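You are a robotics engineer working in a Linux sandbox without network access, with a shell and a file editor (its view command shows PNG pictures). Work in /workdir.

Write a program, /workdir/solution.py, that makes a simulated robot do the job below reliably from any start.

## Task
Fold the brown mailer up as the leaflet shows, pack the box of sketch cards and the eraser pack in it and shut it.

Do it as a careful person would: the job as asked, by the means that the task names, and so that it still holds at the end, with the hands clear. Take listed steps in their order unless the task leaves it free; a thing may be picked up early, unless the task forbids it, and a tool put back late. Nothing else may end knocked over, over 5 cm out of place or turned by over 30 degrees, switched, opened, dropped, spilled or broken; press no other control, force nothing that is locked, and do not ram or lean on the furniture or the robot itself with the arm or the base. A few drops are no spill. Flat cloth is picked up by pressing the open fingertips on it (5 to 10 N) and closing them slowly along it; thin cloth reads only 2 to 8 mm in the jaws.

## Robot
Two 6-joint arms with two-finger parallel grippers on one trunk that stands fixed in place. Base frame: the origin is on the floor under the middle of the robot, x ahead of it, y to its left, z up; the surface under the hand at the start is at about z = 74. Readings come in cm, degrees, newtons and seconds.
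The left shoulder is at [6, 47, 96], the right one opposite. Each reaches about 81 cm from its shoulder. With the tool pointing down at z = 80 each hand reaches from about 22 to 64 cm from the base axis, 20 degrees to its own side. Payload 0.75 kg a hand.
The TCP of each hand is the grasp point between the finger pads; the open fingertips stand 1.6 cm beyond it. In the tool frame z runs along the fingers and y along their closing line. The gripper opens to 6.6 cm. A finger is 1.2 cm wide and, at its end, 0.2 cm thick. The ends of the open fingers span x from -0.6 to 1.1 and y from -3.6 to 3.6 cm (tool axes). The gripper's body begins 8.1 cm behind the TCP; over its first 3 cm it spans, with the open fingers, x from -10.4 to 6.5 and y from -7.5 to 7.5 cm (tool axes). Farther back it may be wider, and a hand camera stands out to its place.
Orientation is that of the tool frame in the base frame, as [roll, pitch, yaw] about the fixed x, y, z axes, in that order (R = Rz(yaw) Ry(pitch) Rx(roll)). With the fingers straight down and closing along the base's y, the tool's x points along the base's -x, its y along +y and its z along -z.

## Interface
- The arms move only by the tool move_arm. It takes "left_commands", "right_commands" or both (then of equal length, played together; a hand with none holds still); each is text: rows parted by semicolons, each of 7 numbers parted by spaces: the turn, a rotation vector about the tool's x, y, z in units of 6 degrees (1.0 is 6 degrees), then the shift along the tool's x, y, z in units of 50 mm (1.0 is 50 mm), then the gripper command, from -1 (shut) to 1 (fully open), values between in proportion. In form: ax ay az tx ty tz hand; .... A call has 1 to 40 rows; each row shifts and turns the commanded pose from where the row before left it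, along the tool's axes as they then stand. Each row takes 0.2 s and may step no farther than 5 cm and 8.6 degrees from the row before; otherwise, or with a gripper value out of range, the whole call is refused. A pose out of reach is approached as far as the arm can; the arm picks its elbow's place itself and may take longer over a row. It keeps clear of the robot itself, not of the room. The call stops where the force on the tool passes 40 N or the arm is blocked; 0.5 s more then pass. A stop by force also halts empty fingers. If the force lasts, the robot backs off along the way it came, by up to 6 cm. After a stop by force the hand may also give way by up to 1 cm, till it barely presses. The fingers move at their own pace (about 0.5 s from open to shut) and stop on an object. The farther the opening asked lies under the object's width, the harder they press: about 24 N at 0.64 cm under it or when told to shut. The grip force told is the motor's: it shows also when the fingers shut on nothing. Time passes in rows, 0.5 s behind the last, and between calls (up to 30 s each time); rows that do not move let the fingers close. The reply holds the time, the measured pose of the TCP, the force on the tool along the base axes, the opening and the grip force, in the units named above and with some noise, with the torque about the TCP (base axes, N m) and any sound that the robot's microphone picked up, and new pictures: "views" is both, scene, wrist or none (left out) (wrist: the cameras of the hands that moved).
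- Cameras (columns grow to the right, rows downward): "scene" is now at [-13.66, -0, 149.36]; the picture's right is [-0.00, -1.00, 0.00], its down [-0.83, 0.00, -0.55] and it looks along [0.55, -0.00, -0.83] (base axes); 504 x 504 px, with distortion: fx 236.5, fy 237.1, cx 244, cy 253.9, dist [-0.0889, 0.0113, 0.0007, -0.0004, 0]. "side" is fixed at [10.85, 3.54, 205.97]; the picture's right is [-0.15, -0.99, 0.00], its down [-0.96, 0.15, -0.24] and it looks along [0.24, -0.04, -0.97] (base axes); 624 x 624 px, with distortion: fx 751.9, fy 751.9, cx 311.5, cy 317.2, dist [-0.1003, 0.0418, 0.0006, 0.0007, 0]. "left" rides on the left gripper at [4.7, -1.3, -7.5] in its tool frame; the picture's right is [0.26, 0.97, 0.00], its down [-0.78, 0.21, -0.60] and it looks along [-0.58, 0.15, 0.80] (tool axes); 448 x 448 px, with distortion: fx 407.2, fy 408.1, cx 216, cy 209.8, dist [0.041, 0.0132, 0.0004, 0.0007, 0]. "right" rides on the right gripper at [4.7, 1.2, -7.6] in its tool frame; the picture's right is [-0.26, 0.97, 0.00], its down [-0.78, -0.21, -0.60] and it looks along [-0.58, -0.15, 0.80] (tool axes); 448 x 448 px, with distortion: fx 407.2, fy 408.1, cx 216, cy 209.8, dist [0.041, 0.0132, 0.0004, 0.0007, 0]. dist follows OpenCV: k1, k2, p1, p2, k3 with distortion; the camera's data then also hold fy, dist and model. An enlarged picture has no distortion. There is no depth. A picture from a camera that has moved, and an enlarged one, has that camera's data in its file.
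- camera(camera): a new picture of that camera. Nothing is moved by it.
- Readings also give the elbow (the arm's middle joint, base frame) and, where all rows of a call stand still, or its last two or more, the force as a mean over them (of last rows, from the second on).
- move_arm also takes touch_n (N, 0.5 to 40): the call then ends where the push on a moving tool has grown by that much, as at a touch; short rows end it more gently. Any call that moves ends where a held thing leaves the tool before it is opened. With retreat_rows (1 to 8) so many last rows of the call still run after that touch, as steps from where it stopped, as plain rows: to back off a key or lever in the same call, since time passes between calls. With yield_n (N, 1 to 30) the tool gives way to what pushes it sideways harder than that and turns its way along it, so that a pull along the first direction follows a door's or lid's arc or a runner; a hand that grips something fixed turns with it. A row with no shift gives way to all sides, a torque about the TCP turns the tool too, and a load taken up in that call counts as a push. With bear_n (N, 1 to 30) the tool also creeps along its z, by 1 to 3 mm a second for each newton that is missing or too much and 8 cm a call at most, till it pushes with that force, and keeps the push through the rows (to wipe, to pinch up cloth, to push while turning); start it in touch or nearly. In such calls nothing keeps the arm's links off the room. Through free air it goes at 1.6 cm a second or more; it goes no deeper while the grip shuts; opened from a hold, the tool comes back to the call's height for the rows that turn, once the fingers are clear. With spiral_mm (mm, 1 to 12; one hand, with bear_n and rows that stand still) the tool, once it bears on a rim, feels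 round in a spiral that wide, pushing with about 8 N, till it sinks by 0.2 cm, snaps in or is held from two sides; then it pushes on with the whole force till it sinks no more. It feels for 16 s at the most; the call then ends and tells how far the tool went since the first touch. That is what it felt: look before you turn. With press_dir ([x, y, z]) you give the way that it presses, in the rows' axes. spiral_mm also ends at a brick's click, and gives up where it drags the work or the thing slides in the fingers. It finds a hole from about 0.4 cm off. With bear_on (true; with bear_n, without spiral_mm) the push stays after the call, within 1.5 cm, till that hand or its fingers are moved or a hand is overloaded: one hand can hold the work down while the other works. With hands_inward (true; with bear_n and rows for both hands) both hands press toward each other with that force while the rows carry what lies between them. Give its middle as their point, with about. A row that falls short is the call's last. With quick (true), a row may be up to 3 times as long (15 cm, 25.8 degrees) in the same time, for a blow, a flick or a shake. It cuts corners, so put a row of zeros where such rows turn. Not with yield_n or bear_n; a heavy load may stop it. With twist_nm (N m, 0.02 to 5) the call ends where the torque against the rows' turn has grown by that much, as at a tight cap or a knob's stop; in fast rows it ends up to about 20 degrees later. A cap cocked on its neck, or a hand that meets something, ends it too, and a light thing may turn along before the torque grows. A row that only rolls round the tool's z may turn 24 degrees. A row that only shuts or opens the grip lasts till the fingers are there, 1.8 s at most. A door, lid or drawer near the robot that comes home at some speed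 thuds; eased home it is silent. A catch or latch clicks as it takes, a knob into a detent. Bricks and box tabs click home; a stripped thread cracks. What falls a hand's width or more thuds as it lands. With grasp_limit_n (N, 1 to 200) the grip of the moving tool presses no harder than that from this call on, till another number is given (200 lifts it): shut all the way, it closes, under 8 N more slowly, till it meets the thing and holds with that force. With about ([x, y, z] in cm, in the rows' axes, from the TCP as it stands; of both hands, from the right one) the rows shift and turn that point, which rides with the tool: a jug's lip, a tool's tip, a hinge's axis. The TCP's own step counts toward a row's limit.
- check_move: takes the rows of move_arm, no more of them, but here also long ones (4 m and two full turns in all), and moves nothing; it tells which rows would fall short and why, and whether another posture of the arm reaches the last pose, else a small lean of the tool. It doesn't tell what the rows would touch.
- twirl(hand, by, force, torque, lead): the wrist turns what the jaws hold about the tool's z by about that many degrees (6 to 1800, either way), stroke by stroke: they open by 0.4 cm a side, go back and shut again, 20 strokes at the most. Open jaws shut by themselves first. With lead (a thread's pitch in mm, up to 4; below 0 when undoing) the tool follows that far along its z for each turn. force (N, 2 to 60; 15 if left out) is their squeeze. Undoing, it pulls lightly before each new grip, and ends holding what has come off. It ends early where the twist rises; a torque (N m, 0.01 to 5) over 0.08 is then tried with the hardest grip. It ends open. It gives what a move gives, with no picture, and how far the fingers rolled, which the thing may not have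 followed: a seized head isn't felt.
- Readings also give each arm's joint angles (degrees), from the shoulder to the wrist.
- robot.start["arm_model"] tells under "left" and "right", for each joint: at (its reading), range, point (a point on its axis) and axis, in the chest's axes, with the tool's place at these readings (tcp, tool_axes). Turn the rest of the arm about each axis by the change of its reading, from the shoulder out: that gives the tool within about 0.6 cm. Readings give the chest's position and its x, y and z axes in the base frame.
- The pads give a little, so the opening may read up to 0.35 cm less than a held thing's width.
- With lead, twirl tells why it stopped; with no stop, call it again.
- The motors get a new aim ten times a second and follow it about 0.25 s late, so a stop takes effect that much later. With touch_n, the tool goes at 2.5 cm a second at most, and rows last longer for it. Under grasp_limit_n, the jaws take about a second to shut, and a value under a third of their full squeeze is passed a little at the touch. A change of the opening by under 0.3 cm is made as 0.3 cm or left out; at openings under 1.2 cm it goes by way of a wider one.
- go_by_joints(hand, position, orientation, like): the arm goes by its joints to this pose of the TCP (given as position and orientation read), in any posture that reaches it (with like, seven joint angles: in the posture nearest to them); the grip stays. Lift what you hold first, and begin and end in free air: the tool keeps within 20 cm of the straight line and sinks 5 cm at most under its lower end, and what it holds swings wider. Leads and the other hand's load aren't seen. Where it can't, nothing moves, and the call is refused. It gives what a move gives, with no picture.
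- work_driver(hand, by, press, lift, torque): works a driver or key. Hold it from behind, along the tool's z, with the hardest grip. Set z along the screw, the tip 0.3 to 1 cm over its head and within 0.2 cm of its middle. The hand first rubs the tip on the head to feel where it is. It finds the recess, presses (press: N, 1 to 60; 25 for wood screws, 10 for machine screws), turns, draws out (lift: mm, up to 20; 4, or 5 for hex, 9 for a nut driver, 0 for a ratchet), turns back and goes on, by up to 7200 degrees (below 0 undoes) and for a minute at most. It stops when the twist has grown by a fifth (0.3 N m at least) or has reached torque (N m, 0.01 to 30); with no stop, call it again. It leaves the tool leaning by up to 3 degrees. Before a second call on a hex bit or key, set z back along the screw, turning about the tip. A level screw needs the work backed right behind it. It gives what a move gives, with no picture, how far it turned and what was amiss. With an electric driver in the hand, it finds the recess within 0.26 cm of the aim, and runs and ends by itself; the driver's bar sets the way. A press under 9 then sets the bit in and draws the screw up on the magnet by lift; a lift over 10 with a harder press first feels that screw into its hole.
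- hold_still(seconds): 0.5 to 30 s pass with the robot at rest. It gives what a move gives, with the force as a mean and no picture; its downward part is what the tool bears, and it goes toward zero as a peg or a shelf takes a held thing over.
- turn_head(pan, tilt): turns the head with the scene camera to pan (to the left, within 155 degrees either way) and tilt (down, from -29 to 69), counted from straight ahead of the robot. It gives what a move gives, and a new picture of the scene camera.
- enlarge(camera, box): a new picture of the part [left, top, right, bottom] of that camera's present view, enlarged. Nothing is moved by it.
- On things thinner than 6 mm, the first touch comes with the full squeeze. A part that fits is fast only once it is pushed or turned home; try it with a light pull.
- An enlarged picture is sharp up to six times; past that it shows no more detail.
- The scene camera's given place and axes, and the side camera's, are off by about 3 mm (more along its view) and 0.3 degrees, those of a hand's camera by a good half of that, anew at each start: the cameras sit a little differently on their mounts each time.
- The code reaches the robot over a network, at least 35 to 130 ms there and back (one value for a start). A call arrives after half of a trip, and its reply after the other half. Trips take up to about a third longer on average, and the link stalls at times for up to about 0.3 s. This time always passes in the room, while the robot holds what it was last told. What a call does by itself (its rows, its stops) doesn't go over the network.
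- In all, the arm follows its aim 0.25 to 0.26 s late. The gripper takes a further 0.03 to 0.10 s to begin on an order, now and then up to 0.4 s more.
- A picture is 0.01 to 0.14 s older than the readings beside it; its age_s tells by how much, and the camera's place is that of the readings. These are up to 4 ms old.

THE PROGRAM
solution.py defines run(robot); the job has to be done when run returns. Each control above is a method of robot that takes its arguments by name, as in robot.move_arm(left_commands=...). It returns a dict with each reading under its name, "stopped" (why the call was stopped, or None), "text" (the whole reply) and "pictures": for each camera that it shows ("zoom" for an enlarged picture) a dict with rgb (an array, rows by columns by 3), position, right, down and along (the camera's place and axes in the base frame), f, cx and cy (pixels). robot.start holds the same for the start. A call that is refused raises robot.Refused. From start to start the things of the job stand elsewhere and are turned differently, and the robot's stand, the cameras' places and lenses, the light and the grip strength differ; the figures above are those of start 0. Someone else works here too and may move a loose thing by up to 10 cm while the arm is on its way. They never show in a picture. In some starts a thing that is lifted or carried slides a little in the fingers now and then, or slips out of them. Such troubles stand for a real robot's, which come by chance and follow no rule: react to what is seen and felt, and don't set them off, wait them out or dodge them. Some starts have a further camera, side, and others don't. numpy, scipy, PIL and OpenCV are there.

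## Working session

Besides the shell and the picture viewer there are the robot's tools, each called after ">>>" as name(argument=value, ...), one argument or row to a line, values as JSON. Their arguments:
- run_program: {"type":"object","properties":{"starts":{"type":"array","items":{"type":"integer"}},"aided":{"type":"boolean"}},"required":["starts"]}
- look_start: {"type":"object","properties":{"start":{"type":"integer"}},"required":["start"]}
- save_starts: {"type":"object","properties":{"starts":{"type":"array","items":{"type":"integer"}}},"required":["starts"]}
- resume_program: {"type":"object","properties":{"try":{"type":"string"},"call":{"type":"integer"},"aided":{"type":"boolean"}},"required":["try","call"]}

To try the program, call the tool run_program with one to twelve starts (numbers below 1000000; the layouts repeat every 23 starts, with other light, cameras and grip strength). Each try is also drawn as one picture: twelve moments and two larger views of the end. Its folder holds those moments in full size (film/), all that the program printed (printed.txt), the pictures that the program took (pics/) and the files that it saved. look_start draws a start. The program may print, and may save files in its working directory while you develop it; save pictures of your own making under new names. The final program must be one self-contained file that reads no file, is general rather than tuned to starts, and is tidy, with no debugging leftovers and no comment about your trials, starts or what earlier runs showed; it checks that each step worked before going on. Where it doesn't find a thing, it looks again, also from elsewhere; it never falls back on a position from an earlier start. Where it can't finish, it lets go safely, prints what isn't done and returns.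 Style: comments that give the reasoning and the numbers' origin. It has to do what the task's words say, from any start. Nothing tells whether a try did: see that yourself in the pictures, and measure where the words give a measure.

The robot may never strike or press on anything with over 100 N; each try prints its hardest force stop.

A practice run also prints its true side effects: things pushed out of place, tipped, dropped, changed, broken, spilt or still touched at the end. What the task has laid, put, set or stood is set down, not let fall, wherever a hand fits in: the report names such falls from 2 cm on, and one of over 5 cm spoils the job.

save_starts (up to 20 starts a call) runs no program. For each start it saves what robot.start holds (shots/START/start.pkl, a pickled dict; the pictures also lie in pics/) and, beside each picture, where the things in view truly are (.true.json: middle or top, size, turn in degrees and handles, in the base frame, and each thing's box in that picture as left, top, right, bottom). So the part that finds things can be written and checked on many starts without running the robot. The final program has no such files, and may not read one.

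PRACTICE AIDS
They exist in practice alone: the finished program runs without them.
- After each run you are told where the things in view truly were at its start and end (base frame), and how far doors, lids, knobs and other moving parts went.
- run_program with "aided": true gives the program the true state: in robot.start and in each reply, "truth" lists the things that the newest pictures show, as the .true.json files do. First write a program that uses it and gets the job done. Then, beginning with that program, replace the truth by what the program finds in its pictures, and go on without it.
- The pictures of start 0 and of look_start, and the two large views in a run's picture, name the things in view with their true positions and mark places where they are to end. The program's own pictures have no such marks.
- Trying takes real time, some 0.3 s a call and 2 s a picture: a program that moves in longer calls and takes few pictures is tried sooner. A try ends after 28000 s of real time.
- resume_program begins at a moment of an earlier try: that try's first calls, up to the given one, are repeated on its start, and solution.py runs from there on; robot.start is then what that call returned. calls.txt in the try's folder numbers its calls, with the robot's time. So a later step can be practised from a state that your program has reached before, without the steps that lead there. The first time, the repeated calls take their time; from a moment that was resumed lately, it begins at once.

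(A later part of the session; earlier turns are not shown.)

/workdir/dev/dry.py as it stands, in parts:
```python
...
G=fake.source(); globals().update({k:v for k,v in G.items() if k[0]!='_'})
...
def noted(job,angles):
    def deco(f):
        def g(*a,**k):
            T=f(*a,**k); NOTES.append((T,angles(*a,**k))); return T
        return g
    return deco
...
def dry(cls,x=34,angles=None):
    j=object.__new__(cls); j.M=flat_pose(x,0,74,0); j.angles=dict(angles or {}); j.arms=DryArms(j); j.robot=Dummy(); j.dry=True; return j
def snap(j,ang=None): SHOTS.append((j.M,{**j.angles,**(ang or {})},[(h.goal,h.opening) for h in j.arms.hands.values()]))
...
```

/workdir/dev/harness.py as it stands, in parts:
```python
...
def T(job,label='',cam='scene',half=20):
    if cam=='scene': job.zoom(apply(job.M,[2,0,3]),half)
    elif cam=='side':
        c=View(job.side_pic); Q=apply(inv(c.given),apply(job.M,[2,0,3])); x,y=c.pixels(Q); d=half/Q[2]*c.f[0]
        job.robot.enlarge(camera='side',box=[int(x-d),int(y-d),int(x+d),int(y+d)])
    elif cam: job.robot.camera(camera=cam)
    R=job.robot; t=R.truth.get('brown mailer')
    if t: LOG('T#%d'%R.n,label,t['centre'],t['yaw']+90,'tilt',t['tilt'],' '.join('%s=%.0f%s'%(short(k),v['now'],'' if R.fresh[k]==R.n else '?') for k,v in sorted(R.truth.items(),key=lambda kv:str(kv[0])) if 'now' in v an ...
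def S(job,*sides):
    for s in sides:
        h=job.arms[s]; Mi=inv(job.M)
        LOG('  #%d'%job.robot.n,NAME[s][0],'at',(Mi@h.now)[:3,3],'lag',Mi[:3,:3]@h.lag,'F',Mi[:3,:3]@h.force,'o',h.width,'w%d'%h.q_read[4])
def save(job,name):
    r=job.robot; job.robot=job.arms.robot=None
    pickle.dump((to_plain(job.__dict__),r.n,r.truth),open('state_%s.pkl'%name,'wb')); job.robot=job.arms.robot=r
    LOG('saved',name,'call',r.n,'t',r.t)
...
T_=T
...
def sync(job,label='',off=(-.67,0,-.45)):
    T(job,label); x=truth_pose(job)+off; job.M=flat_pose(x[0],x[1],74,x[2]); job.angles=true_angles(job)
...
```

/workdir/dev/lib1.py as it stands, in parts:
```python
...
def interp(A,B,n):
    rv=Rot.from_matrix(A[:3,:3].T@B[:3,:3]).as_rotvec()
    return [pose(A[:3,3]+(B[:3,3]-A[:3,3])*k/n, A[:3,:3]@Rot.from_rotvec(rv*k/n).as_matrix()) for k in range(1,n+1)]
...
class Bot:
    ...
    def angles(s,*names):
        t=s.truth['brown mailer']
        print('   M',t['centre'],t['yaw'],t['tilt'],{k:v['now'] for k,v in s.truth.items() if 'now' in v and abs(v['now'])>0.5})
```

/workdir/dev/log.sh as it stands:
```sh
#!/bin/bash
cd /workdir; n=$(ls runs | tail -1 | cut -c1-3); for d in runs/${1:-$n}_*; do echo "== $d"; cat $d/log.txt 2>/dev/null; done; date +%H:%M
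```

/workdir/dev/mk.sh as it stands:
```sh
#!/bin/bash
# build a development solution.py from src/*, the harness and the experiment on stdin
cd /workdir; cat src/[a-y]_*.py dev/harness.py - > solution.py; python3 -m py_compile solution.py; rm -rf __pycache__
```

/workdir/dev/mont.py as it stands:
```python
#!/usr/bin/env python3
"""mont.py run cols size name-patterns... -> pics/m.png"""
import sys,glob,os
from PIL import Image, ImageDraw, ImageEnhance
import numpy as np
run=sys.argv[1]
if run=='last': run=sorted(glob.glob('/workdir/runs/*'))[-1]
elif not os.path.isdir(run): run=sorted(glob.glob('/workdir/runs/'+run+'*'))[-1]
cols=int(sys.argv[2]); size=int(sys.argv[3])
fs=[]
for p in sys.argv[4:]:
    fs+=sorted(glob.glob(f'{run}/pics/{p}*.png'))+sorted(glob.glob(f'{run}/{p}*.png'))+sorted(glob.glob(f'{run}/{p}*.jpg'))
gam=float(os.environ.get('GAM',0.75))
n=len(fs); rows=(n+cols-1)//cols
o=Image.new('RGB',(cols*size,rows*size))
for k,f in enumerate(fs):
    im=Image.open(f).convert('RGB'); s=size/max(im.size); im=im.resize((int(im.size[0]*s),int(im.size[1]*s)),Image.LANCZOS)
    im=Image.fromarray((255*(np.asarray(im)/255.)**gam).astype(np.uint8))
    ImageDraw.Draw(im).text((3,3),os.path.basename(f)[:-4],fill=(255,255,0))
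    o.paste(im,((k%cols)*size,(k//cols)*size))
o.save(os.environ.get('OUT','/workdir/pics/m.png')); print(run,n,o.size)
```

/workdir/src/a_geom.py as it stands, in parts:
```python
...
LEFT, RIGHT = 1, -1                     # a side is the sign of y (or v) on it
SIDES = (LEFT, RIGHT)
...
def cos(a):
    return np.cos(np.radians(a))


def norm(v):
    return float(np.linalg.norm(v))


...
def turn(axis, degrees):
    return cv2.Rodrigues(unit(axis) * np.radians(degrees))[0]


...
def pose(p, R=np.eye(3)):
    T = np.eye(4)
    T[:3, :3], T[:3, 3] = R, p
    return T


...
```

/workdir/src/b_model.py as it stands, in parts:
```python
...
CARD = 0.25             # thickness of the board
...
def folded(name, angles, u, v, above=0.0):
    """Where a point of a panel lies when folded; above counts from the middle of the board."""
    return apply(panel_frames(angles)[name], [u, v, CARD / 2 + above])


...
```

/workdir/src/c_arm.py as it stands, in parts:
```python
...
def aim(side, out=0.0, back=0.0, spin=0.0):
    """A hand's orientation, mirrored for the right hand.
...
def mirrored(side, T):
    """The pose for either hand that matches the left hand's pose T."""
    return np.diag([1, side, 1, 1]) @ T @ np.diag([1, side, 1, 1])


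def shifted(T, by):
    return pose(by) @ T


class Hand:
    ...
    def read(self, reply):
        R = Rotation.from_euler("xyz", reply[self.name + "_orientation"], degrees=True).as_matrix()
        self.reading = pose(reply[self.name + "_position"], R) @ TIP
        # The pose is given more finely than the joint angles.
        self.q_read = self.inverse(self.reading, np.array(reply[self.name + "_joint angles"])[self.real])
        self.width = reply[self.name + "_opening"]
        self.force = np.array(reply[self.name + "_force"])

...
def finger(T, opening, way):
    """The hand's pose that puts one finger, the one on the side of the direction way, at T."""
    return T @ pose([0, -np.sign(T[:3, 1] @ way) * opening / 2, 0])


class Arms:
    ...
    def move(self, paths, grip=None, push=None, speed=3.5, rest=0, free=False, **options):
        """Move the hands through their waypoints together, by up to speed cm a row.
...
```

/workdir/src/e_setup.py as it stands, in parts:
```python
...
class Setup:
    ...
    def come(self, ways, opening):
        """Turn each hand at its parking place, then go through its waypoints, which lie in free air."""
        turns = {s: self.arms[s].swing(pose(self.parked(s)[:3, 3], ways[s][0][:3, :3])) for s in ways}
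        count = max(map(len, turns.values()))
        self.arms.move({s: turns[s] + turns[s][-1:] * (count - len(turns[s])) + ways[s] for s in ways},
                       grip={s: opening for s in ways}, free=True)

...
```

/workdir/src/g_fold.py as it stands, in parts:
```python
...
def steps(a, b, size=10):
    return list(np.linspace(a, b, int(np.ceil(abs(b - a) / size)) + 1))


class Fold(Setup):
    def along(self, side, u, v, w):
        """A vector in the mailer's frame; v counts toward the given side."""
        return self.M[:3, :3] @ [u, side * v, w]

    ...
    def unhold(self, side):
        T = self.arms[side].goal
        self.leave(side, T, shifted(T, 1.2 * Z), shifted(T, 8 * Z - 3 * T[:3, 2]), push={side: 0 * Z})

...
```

View /workdir/pics/m.png

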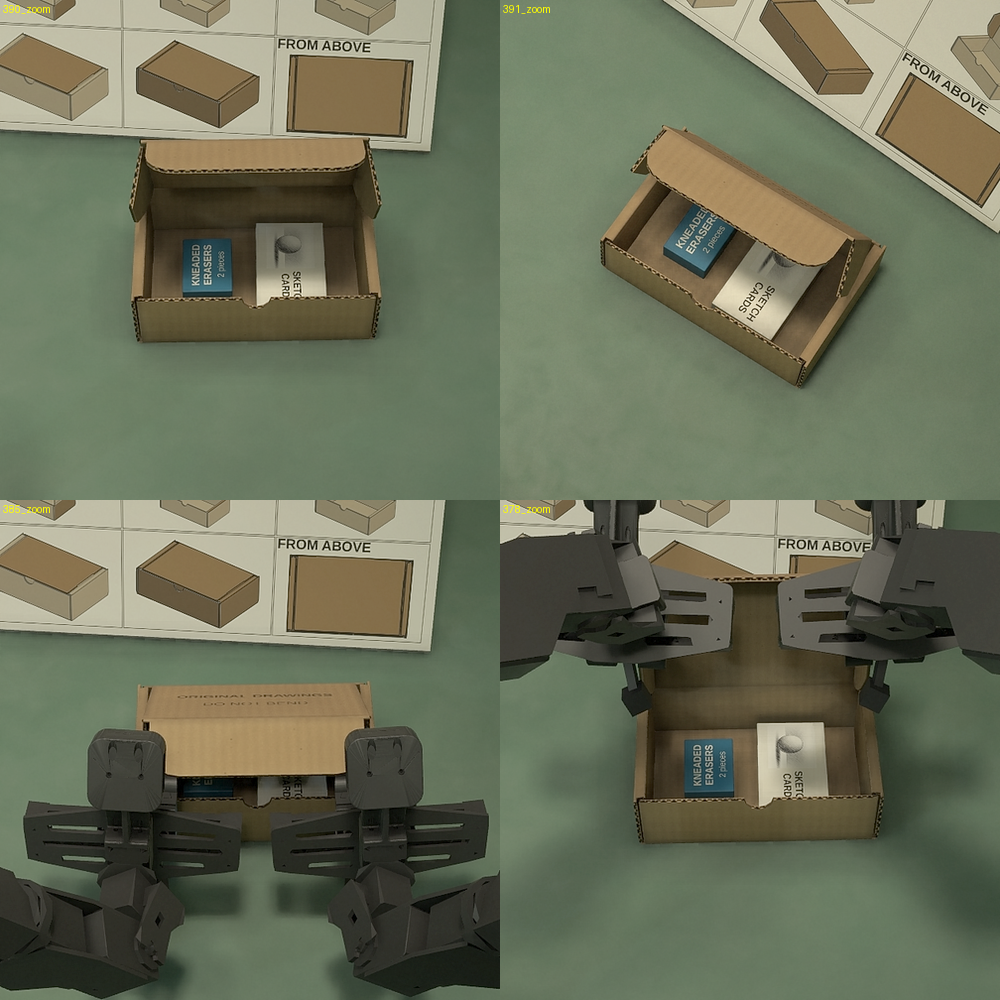

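View /workdir/pics/leaf.png

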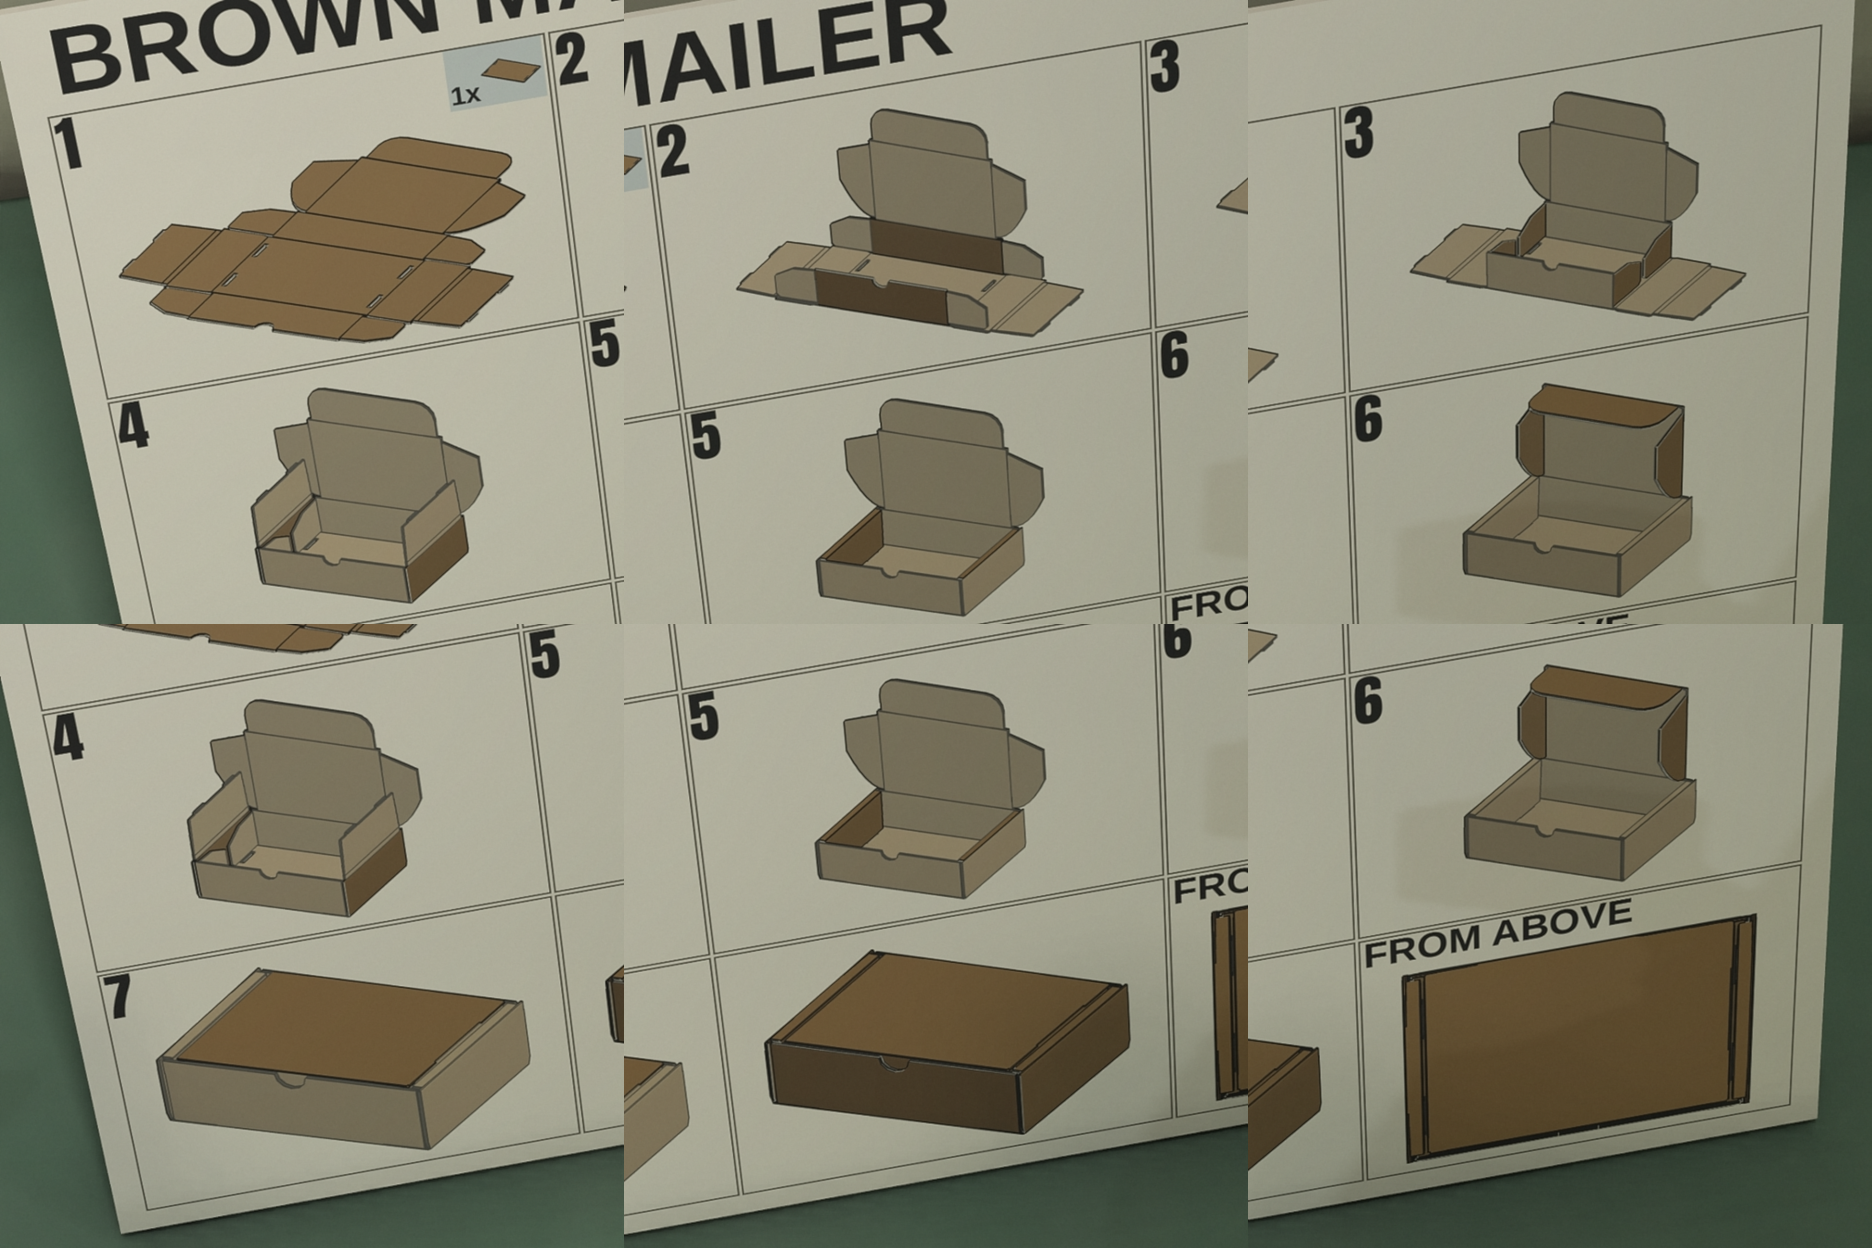

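```bash
cd /workdir && cat > /tmp/shut.py <<'EOF'
def shut(self,side=RIGHT,v=3.0,a=3.3,r=3.2,out=18,spin=-90):
    def spots(l,b,a=a,r=r):
        ang={**self.angles,'lid':l,'tuck':b}
        return folded('lid',ang,22.65-a,v,-CARD/2),folded('tuck',ang,22.65+r,v,-CARD/2)
    def gap(l,b): 
        A,B=spots(l,b); return min(6.2,norm(A-B))
    @noted(self,lambda l,b:{'lid':l,'tuck':b})
    def at(l,b):
        A,B=spots(l,b); lean=min(0,np.degrees(np.arctan2(B[2]-A[2],A[0]-B[0])))
        R=turn(Y,lean)@aim(LEFT,out,0,spin)
        return self.M@mirrored(side,finger(pose(B,R),gap(l,b),-X))
    def load(l,f): return -f*self.along(side,.5*cos(l),0,1)
    l0,b0=self.angles['lid'],self.angles['tuck']
    self.come({side:[shifted(at(l0,b0),5*Z),shifted(at(l0,b0),1.2*Z)]},6.0)
    for part in ([(l,b0+3) for l in steps(l0,56)],[(56,b) for b in steps(b0+3,85)],[(56,b) for b in steps(85,116)],[(l,116) for l in steps(56,66,5)],[(l,112) for l in steps(66,73,4)]):
        self.arms.move({side:[at(*p) for p in part]},grip={side:[gap(*p) for p in part]},push={side:[load(p[0],np.interp(p[0],(l0,56),(0,3))) for p in part]},speed=.5)
        S(self,side); T_(self,'clamp %s'%(np.array(part[-1]),))
    @noted(self,lambda l,*m:{'lid':l,'tuck':95})
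    def on(l,lean,o):
        return self.M@mirrored(side,finger(pose(spots(l,90)[0],turn(Y,lean)@aim(LEFT,out,0,spin)),o,X))
    self.arms.move({side:on(73,-22,5.5)},grip={side:5.5},speed=.5); S(self,side); T_(self,'opened')
    self.arms.move({side:[on(80,-15,5.5),on(90,-12,5.5)]},push={side:[-5*Z,-8*Z]},speed=.4,rest=2); S(self,side); T_(self,'down')
    self.arms.move({},push={side:-14*Z},rest=2); S(self,side); T_(self,'pressed')
    self.robot.hold_still(seconds=14)
    self.unhold(side)
EOF
python3 dev/dry.py <<'EOF'
exec(open('/tmp/shut.py').read())
A={'front':90,'back':90,'lid':27,'tuck':44}
for s in SIDES: A.update({('outer',s):89.5,('rim',s):80,('inner',s):99,('front ear',s):89.5,('back ear',s):89.5,('wing',s):88})
for x,spin in ((47,-90),(47,90),(43,-90)):
    print(x,spin)
    j=dry(Fold,x,A)
    G['T_']=T_=(lambda j,l='',**k:snap(j,j.arms.last) if x==47 and spin==-90 and l[:9] in('clamp [56','opened','down') else None)
    shut(j,spin=spin)
EOF
```

```text
47 -90
come:579 [18] r:reach=-1.1@14
shut:16 [18] r:reach=0.2@0 r:tuck/f=-0.1@4
leave:573 [13] r:tuck/f=-1.2@2 r:tuck/rail=1.0@2
47 90
come:579 [36] r:reach=-1.1@32
shut:16 [18] r:reach=0.2@0 r:tuck/f=-0.1@4
shut:16 [5] r:limit6=5.0@4
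shut:16 [5] r:limit6=-17.3@4
shut:21 [4] r:limit6=-3.4@0
leave:573 [13] r:tuck/f=-1.2@2 r:tuck/rail=1.0@2
43 -90
shut:16 [18] r:tuck/f=-0.1@4
leave:573 [13] r:tuck/f=-1.2@2 r:tuck/rail=1.0@2
```

View /workdir/pics/m.png

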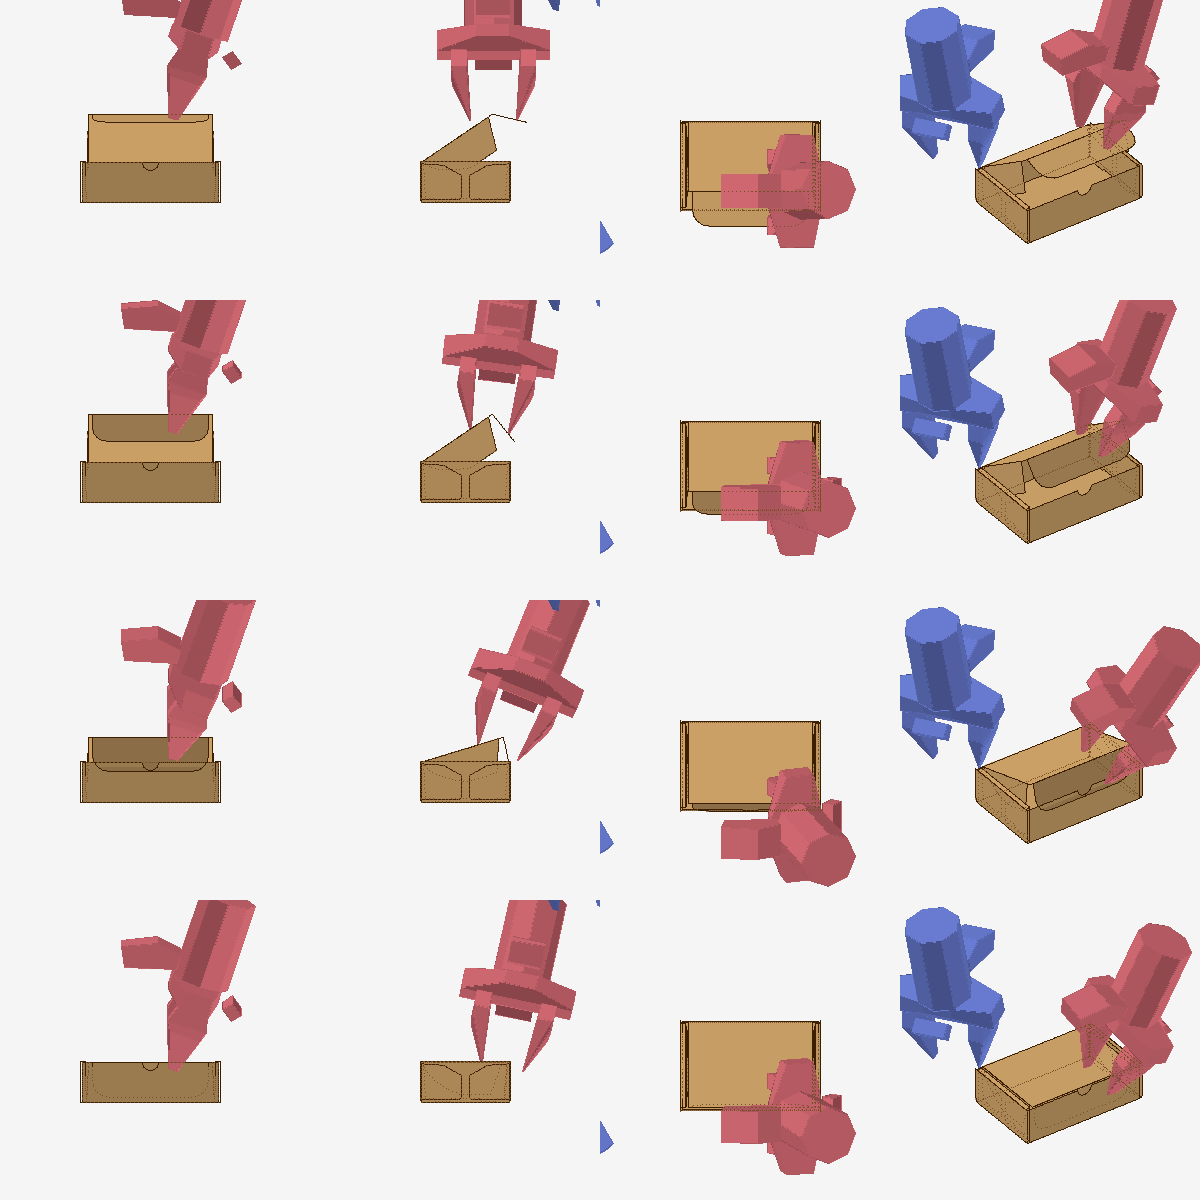

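```bash
cd /workdir && sed -i 's/out=18,spin/out=28,spin/; s/lean=min(0,/lean=min(-4,/; s/shifted(at(l0,b0),5\*Z)/shifted(at(l0,b0),3.5*Z)/' /tmp/shut.py && (cat /tmp/shut.py; cat <<'EOF'
def run(robot):
    j=load(robot,Fold,'044','wings')
    shut(j); sync(j,'shut'); T(j,'',cam='side'); j.robot.hold_still(seconds=20); T(j,'later',half=12); save(j,'shut')
EOF
) | dev/mk.sh
```

```text
(no output)
```

>>> resume_program(
  try="044_start2",
  call=324,
  aided=true,
)

```text
start 2: the program crashed; ended at 800 s after 12 calls; force stops 0; side effects: mailer lid is still touched; picture: runs/045_start2/film.png
truly, at the start (base frame, cm): brown mailer middle [36.1, 1.2, 74.1], turned -97.0 degrees; box of sketch cards middle [46.7, -21.0, 74.9], turned 114.0 degrees; brown mailer inside top [36.5, 1.1, 74.3], turned -97.0 degrees; eraser pack middle [49.8, 29.0, 74.9], turned 160.0 degrees; brown mailer right wall top middle [34.3, -13.7, 74.1], turned to 0.0 degrees (shut 90.0, open 0.0); brown mailer right outer wall middle [34.7, -10.7, 74.1], turned to -0.0 degrees (shut 90.0, open 0.0); brown mailer right inner wall middle [34.0, -16.6, 74.1], turned to 0.0 degrees (shut 90.0, open 0.0); brown mailer right front ear middle [26.3, -9.3, 74.1], turned to -0.0 degrees (shut 90.0, open 0.0); brown mailer right back ear middle [43.1, -11.3, 74.1], turned to 0.0 degrees (shut 90.0, open 0.0); brown mailer left front ear middle [29.1, 13.7, 74.1], turned to -0.0 degrees (shut 90.0, open 0.0); brown mailer left outer wall middle [37.5, 13.1, 74.1], turned to -0.0 degrees (shut 90.0, open 0.0); brown mailer left wall top middle [37.9, 16.1, 74.1], turned to 0.0 degrees (shut 90.0, open 0.0); brown mailer front wall middle [27.6, 2.2, 74.1], turned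 to 0.0 degrees (shut 90.0, open 0.0); brown mailer left inner wall middle [38.2, 19.0, 74.1], turned to 0.0 degrees (shut 90.0, open 0.0); brown mailer back wall middle [44.6, 0.2, 74.1], turned to -0.0 degrees (shut 90.0, open 0.0); brown mailer right lid wing middle [51.9, -10.9, 74.1], turned to 0.0 degrees (shut 90.0, open 0.0)
truly, at the end (base frame, cm): brown mailer middle [49.7, 1.0, 74.1], turned -88.0 degrees; box of sketch cards middle [50.3, -2.1, 75.2], turned -178.0 degrees; brown mailer inside top [50.1, 1.0, 74.3], turned -88.0 degrees; eraser pack middle [50.2, 4.9, 75.2], turned 2.0 degrees; brown mailer tuck flap middle [42.1, 0.8, 82.2], turned to 19.6 degrees (shut 90.0, open 0.0); brown mailer front wall middle [43.8, 0.9, 76.8], turned to 90.0 degrees (shut 90.0, open 0.0); brown mailer lid middle [49.9, 1.0, 80.9], turned to 73.9 degrees (shut 90.0, open 0.0); brown mailer right lid wing middle [49.5, -7.2, 79.1], turned to 88.2 degrees (shut 90.0, open 0.0); brown mailer right wall top middle [50.0, -8.0, 79.5], turned to 86.6 degrees (shut 90.0, open 0.0); brown mailer right inner wall middle [49.9, -7.6, 76.9], turned to 92.6 degrees (shut 90.0, open 0.0); brown mailer right outer wall middle [50.0, -8.3, 76.8], turned to 89.5 degrees (shut 90.0, open 0.0); brown mailer left lid wing middle [49.0, 9.3, 79.1], turned to 88.2 degrees (shut 90.0, open 0.0); brown mailer left front ear middle [46.1, 9.9, 76.7], turned to 89.5 degrees (shut 90.0, open 0.0); brown mailer back wall middle [55.5, 1.2, 76.8], turned to 91.2 degrees (shut 90.0, open 0.0); brown mailer left wall top middle [49.4, 10.1, 79.5], turned to 86.5 degrees (shut 90.0, open 0.0); brown mailer left inner wall middle [49.4, 9.7, 76.9], turned to 92.7 degrees (shut 90.0, open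 0.0)
truly, parts that move: brown mailer right wall top turns from 90 (shut) to 0 (open) degrees: 0 at the start, 0 to 86.6 on the way, 86.6 at the end; brown mailer right outer wall turns from 90 (shut) to 0 (open) degrees: -0 at the start, -0 to 89.6 on the way, 89.5 at the end; brown mailer right inner wall turns from 90 (shut) to 0 (open) degrees: 0 at the start, 0 to 98.5 on the way, 92.6 at the end; brown mailer right front ear turns from 90 (shut) to 0 (open) degrees: -0 at the start, -0 to 89.5 on the way, 89.5 at the end; brown mailer right back ear turns from 90 (shut) to 0 (open) degrees: 0 at the start, 0 to 0 on the way, 0 at the end; brown mailer left front ear turns from 90 (shut) to 0 (open) degrees: -0 at the start, -0 to 89.5 on the way, 89.5 at the end; brown mailer left outer wall turns from 90 (shut) to 0 (open) degrees: -0 at the start, -0 to 89.6 on the way, 89.5 at the end; brown mailer left wall top turns from 90 (shut) to 0 (open) degrees: 0 at the start, 0 to 86.5 on the way, 86.5 at the end
Traceback (most recent call last):
  File "solution.py", line 995, in run
    shut(j); sync(j,'shut'); T(j,'',cam='side'); j.robot.hold_still(seconds=20); T(j,'later',half=12); save(j,'shut')
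    ~~~~^^^
  File "solution.py", line 988, in shut
    self.arms.move({side:on(73,-22,5.5)},grip={side:5.5},speed=.5); S(self,side); T_(self,'opened')
    ~~~~~~~~~~~~~~^^^^^^^^^^^^^^^^^^^^^^^^^^^^^^^^^^^^^^^^^^^^^^^^
  File "solution.py", line 335, in move
    reply = self.play({s: r + r[-1:] * (rest + free) for s, r in rows.items()}, options)
  File "solution.py", line 362, in play
    self.take(reply, sides)
    ~~~~~~~~~^^^^^^^^^^^^^^
  File "solution.py", line 372, in take
    raise Trouble("a move was cut short: %s" % (reply["stopped"] or [v for k, v in reply.items() if " hand" in k]))
<run_path>.Trouble: a move was cut short: stopped in row 4 (right hand): the held thing left the tool; the commanded pose is now the measured one
```

```bash
cd /workdir && dev/log.sh | sed 's/BEr=.*Rml=80.\? //' ; python3 dev/mont.py last 4 400 ''
```

```text
== runs/045_start2
  #326 r at [-2.27 -3.28 13.04] lag [-1.44  0.28 -1.63] F [7.23 3.44 8.4 ] o 6.12 w42
T#327 clamp [56.  47.4] [47.4, -0.1, 74.1] 0.0 tilt 0 BEr=90? BEl=90? FEr=90? FEl=90 Inr=93 Inl=93 Our=89 Oul=90? Rmr=86 Rml=86 Wgr=80 Wgl=80 back=91 front=90 lid=30 tuck=55
  #328 r at [-2.96 -2.58 11.51] lag [-0.28 -0.42 -1.76] F [-0.99  0.91 11.2 ] o 6.05 w37
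T#329 clamp [56. 85.] [48.2, 0.7, 74.2] 0.0 tilt 0 BEr=90? BEl=90? FEr=90? FEl=90 Inr=93 Inl=93 Our=89 Oul=90? Rmr=87 Rml=86 Wgr=86 Wgl=86 back=90 front=90 lid=44 tuck=50
  #330 r at [-2.31 -2.49 10.95] lag [-0.17 -0.51 -1.57] F [2.02 1.98 8.6 ] o 5.43 w18
T#331 clamp [ 56. 116.] [48.3, 0.8, 74.3] 0.0 tilt 1 BEr=90? BEl=90? FEr=90? FEl=90 Inr=93 Inl=93 Our=89 Oul=90? Rmr=87 Rml=86 Wgr=86 Wgl=86 back=90 front=90 lid=44 tuck=70
  #332 r at [-2.86 -2.18  9.52] lag [-0.17 -0.82 -1.65] F [-3.41 -0.87 13.1 ] o 5.38 w4
T#333 clamp [ 66. 116.] [48.5, 1.1, 74.2] 0.0 tilt 0 BEr=90? BEl=90? FEr=90? FEl=90 Inr=93 Inl=93 Our=90 Oul=90? Rmr=87 Rml=86 Wgr=88 Wgl=88 back=90 front=90 lid=53 tuck=71
  #334 r at [-4.03 -2.01  7.57] lag [ 0.65 -0.99 -0.82] F [-1.49  1.61  7.1 ] o 5.82 w4
T#335 clamp [ 73. 112.] [48.6, 1.1, 74.2] 0.0 tilt 0 BEr=90? BEl=90? FEr=90? FEl=90 Inr=93 Inl=93 Our=90 Oul=90? Rmr=87 Rml=86 Wgr=88 Wgl=88 back=91 front=90 lid=65 tuck=58
   >> stopped in row 4 (right hand): the held thing left the tool; the commanded pose is now the measured one
06:17
/workdir/runs/045_start2 7 (1600, 800)
```

```bash
cd /workdir && python3 dev/mont.py last 3 450 '*zoom' 'film/*end*'; ls runs/045_start2/film runs/045_start2/pics; cat runs/045_start2/calls.txt | tail -14 | cut -c1-200
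```

```text
/workdir/runs/045_start2 6 (1350, 900)
runs/045_start2/film:
00_738s.png
01_738s.png
02_738s.png
03_777s.png
04_777s.png
05_777s.png
06_777s.png
07_777s.png
08_777s.png
09_800s.png
10_800s.png
11_800s.png

runs/045_start2/pics:
392_zoom.json
392_zoom.png
395_zoom.json
395_zoom.png
397_zoom.json
397_zoom.png
399_zoom.json
399_zoom.png
401_zoom.json
401_zoom.png
403_zoom.json
403_zoom.png
323 776.8 s enlarge
324 776.9 s enlarge
325 785.6 s move_arm
326 789.8 s move_arm
327 790.1 s enlarge
328 791.9 s move_arm
329 792.0 s enlarge
330 793.6 s move_arm
331 793.7 s enlarge
332 795.5 s move_arm
333 795.6 s enlarge
334 797.5 s move_arm
335 797.5 s enlarge
336 800.2 s move_arm
```

View /workdir/pics/m.png

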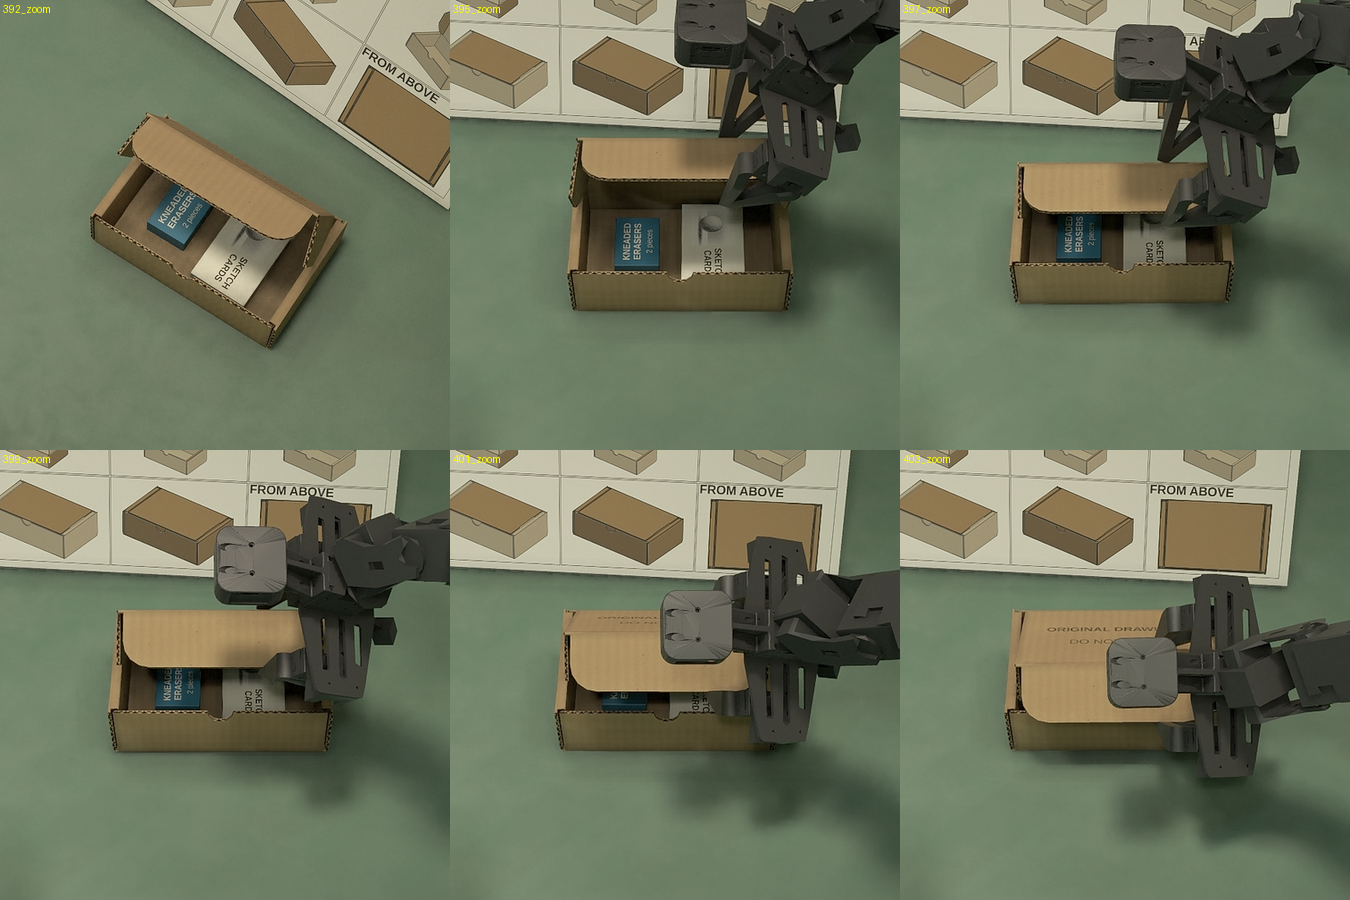

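```bash
cd /workdir && cat > /tmp/shut.py <<'EOF'
def shut(self,side=RIGHT,v=3.0,L=54):
    def spots(l,b,a,r):
        ang={**self.angles,'lid':l,'tuck':b}
        return folded('lid',ang,22.65-a,v,-CARD/2),folded('tuck',ang,22.65+r,v,-CARD/2)
    def gap(l,b,a,r): 
        A,B=spots(l,b,a,r); return min(6.2,norm(A-B))-np.interp(b,(60,110),(0,.25))
    def turned(lean): return turn(Y,lean)@aim(LEFT,np.interp(lean,(-25,0),(12,24)),0,-90)
    @noted(self,lambda l,b,*m:{'lid':l,'tuck':b})
    def at(l,b,a,r):
        A,B=spots(l,b,a,r); lean=min(np.interp(l,(30,L),(-6,4)),np.degrees(np.arctan2(B[2]-A[2],A[0]-B[0])))
        return self.M@mirrored(side,finger(pose(B,turned(lean)),min(6.2,norm(A-B)),-X))
    l0,b0=self.angles['lid'],self.angles['tuck']
    first=at(l0,b0,3.0,1.4)
    self.come({side:[shifted(first,3.5*Z),shifted(first,1.2*Z)]},gap(l0,b0,3,1.4))
    self.arms.move({side:[first,first]},push={side:[0*Z,-3*Z]},speed=.5); S(self,side); T_(self,'landed')
    for part in ([(l,b0+8,3,1.4) for l in steps(l0,L,7)],[(L,b0+14,3,2.4),(L,b0+22,3,3.3)],[(L,b,3,3.3) for b in steps(b0+22,90,8)],[(L,b,3,3.3) for b in steps(90,116,8)],[(l,116,3,3.3) for l in steps(L,66,5)],[(l,112,3,3.3) for l in steps(66,72,4)]):
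        self.arms.move({side:[at(*p) for p in part]},grip={side:[gap(*p) for p in part]},push={side:-4.5*Z},speed=.5)
        S(self,side); T_(self,'clamp %s %.1f'%(np.array(part[-1]),gap(*part[-1])))
    return
    @noted(self,lambda l,*m:{'lid':l,'tuck':95})
    def on(l,lean,o):
        return self.M@mirrored(side,finger(pose(spots(l,90,3,3)[0],turned(lean)),o,X))
    self.arms.move({side:on(73,-22,5.5)},grip={side:5.5},speed=.5); S(self,side); T_(self,'opened')
    self.arms.move({side:[on(80,-15,5.5),on(90,-12,5.5)]},push={side:[-5*Z,-8*Z]},speed=.4,rest=2); S(self,side); T_(self,'down')
    self.arms.move({},push={side:-14*Z},rest=2); S(self,side); T_(self,'pressed')
    self.robot.hold_still(seconds=14)
    self.unhold(side)
EOF
python3 dev/dry.py <<'EOF'
exec(open('/tmp/shut.py').read())
A={'front':90,'back':90,'lid':27,'tuck':44}
for s in SIDES: A.update({('outer',s):89.5,('rim',s):80,('inner',s):99,('front ear',s):89.5,('back ear',s):89.5,('wing',s):88})
j=dry(Fold,47,A); shut(j)
EOF
(cat /tmp/shut.py; cat <<'EOF'
def run(robot):
    j=load(robot,Fold,'044','wings'); T(j,'start',cam=None)
    shut(j); T(j,'',cam='side'); save(j,'clamp')
EOF
) | dev/mk.sh
```

```text
(no output)
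```

>>> resume_program(
  try="044_start2",
  call=324,
  aided=true,
)

```text
start 2: the program ran to its end; ended at 801 s after 16 calls; force stops 0; side effects: mailer lid is still touched; mailer flap is still touched; picture: runs/046_start2/film.png
truly, at the start (base frame, cm): brown mailer middle [36.1, 1.2, 74.1], turned -97.0 degrees; box of sketch cards middle [46.7, -21.0, 74.9], turned 114.0 degrees; brown mailer inside top [36.5, 1.1, 74.3], turned -97.0 degrees; eraser pack middle [49.8, 29.0, 74.9], turned 160.0 degrees; brown mailer right wall top middle [34.3, -13.7, 74.1], turned to 0.0 degrees (shut 90.0, open 0.0); brown mailer right outer wall middle [34.7, -10.7, 74.1], turned to -0.0 degrees (shut 90.0, open 0.0); brown mailer right inner wall middle [34.0, -16.6, 74.1], turned to 0.0 degrees (shut 90.0, open 0.0); brown mailer right front ear middle [26.3, -9.3, 74.1], turned to -0.0 degrees (shut 90.0, open 0.0); brown mailer right back ear middle [43.1, -11.3, 74.1], turned to 0.0 degrees (shut 90.0, open 0.0); brown mailer left front ear middle [29.1, 13.7, 74.1], turned to -0.0 degrees (shut 90.0, open 0.0); brown mailer left outer wall middle [37.5, 13.1, 74.1], turned to -0.0 degrees (shut 90.0, open 0.0); brown mailer left wall top middle [37.9, 16.1, 74.1], turned to 0.0 degrees (shut 90.0, open 0.0); brown mailer front wall middle [27.6, 2.2, 74.1], turned to 0.0 degrees (shut 90.0, open 0.0); brown mailer left inner wall middle [38.2, 19.0, 74.1], turned to 0.0 degrees (shut 90.0, open 0.0); brown mailer back wall middle [44.6, 0.2, 74.1], turned to -0.0 degrees (shut 90.0, open 0.0); brown mailer right lid wing middle [51.9, -10.9, 74.1], turned to 0.0 degrees (shut 90.0, open 0.0)
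truly, at the end (base frame, cm): brown mailer middle [49.9, 0.3, 74.1], turned -85.0 degrees; box of sketch cards middle [50.1, -2.7, 75.2], turned -176.0 degrees; brown mailer inside top [50.3, 0.4, 74.3], turned -85.0 degrees; eraser pack middle [49.8, 4.3, 75.2], turned 5.0 degrees; brown mailer tuck flap middle [43.0, -0.3, 79.5], turned to 64.5 degrees (shut 90.0, open 0.0); brown mailer front wall middle [44.0, -0.2, 76.8], turned to 90.0 degrees (shut 90.0, open 0.0); brown mailer lid middle [50.0, 0.3, 80.4], turned to 78.9 degrees (shut 90.0, open 0.0); brown mailer right front ear middle [47.3, -8.9, 76.7], turned to 89.5 degrees (shut 90.0, open 0.0); brown mailer right lid wing middle [50.2, -7.9, 78.5], turned to 88.4 degrees (shut 90.0, open 0.0); brown mailer right wall top middle [50.6, -8.7, 79.5], turned to 87.1 degrees (shut 90.0, open 0.0); brown mailer right inner wall middle [50.6, -8.3, 76.9], turned to 92.1 degrees (shut 90.0, open 0.0); brown mailer right outer wall middle [50.6, -9.0, 76.8], turned to 89.5 degrees (shut 90.0, open 0.0); brown mailer left lid wing middle [48.8, 8.5, 78.5], turned to 88.4 degrees (shut 90.0, open 0.0); brown mailer left front ear middle [45.8, 9.0, 76.7], turned to 89.5 degrees (shut 90.0, open 0.0); brown mailer back wall middle [55.7, 0.8, 76.8], turned to 91.5 degrees (shut 90.0, open 0.0); brown mailer left wall top middle [49.1, 9.3, 79.5], turned to 87.0 degrees (shut 90.0, open 0.0)
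truly, parts that move: brown mailer right wall top turns from 90 (shut) to 0 (open) degrees: 0 at the start, 0 to 87.1 on the way, 87.1 at the end; brown mailer right outer wall turns from 90 (shut) to 0 (open) degrees: -0 at the start, -0 to 89.5 on the way, 89.5 at the end; brown mailer right inner wall turns from 90 (shut) to 0 (open) degrees: 0 at the start, 0 to 98.5 on the way, 92.1 at the end; brown mailer right front ear turns from 90 (shut) to 0 (open) degrees: -0 at the start, -0 to 89.5 on the way, 89.5 at the end; brown mailer right back ear turns from 90 (shut) to 0 (open) degrees: 0 at the start, 0 to 0 on the way, 0 at the end; brown mailer left front ear turns from 90 (shut) to 0 (open) degrees: -0 at the start, -0 to 89.5 on the way, 89.5 at the end; brown mailer left outer wall turns from 90 (shut) to 0 (open) degrees: -0 at the start, -0 to 89.5 on the way, 89.5 at the end; brown mailer left wall top turns from 90 (shut) to 0 (open) degrees: 0 at the start, 0 to 87 on the way, 87 at the end
```

```bash
cd /workdir && dev/log.sh | sed 's/[BF]E[lr]=90?* //g;s/Ou[lr]=[0-9]*?* //g' ; python3 dev/mont.py last 3 400 '*zoom'
```

```text
== runs/046_start2
T#324 start [47.8, 0.0, 74.1] 1.0 tilt 0 Inr=98 Inl=99 Rmr=81 Rml=80 Wgr=78 Wgl=78 back=90? front=90? lid=27? tuck=44
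  #326 r at [ 1.45 -3.   16.11] lag [0.11 0.   0.34] F [0.11 0.7  4.5 ] o 4.19 w62
T#327 landed [47.8, 0.0, 74.1] 1.0 tilt 0 Inr=98 Inl=99 Rmr=81 Rml=80 Wgr=78 Wgl=78 back=91 front=90 lid=27 tuck=64
  #328 r at [-2.71 -3.43 11.28] lag [0.02 0.43 0.45] F [-1.79  0.82  6.  ] o 4.05 w59
T#329 clamp [54.  52.4  3.   1.4] 4.1 [47.9, -0.1, 74.1] 1.0 tilt 0 Inr=92 Inl=92 Rmr=87 Rml=87 Wgr=87 Wgl=87 back=90 front=90 lid=50 tuck=81
  #330 r at [-3.5  -3.48  9.88] lag [-0.07  0.48  0.66] F [6.05 5.65 1.9 ] o 5.36 w52
T#331 clamp [54.  66.4  3.   3.3] 5.4 [47.9, -0.1, 74.1] 1.0 tilt 0 Inr=92 Inl=92 Rmr=87 Rml=87 Wgr=88 Wgl=88 back=91 front=90 lid=58 tuck=70
  #332 r at [-3.65 -3.21  9.18] lag [0.52 0.21 0.85] F [3.44 4.97 0.8 ] o 4.51 w42
T#333 clamp [54.  90.   3.   3.3] 4.5 [48.1, 0.0, 74.1] 2.0 tilt 0 Inr=92 Inl=92 Rmr=87 Rml=87 Wgr=88 Wgl=88 back=91 front=90 lid=62 tuck=81
  #334 r at [-3.05 -3.09  8.93] lag [0.59 0.09 0.78] F [ 2.74  5.18 -0.2 ] o 3.22 w36
T#335 clamp [ 54.  116.    3.    3.3] 3.3 [49.4, 0.3, 74.1] 4.0 tilt 0 Inr=92 Inl=92 Rmr=87 Rml=87 Wgr=88 Wgl=88 back=91 front=90 lid=66 tuck=76
  #336 r at [-3.72 -3.14  7.18] lag [0.55 0.14 0.7 ] F [-0.9  -0.19  3.5 ] o 3.22 w27
T#337 clamp [ 66.  116.    3.    3.3] 3.3 [49.5, 0.3, 74.1] 4.0 tilt 0 Inr=92 Inl=92 Rmr=87 Rml=87 Wgr=88 Wgl=88 back=91 front=90 lid=75 tuck=74
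  #338 r at [-3.85 -3.21  6.25] lag [0.36 0.21 0.66] F [-0.09  1.3   3.8 ] o 3.52 w27
T#339 clamp [ 72.  112.    3.    3.3] 3.5 [49.9, 0.3, 74.1] 5.0 tilt 0 Inr=92 Inl=92 Rmr=87 Rml=87 Wgr=88 Wgl=88 back=92 front=90 lid=79 tuck=64
T#340  [49.9, 0.3, 74.1] 5.0 tilt 0 Inr=92 Inl=92? Rmr=87 Rml=87 Wgr=88 Wgl=88 back=92 front=90 lid=79 tuck=64
saved clamp call 340 t 800.5
06:20
/workdir/runs/046_start2 9 (1200, 1200)
```

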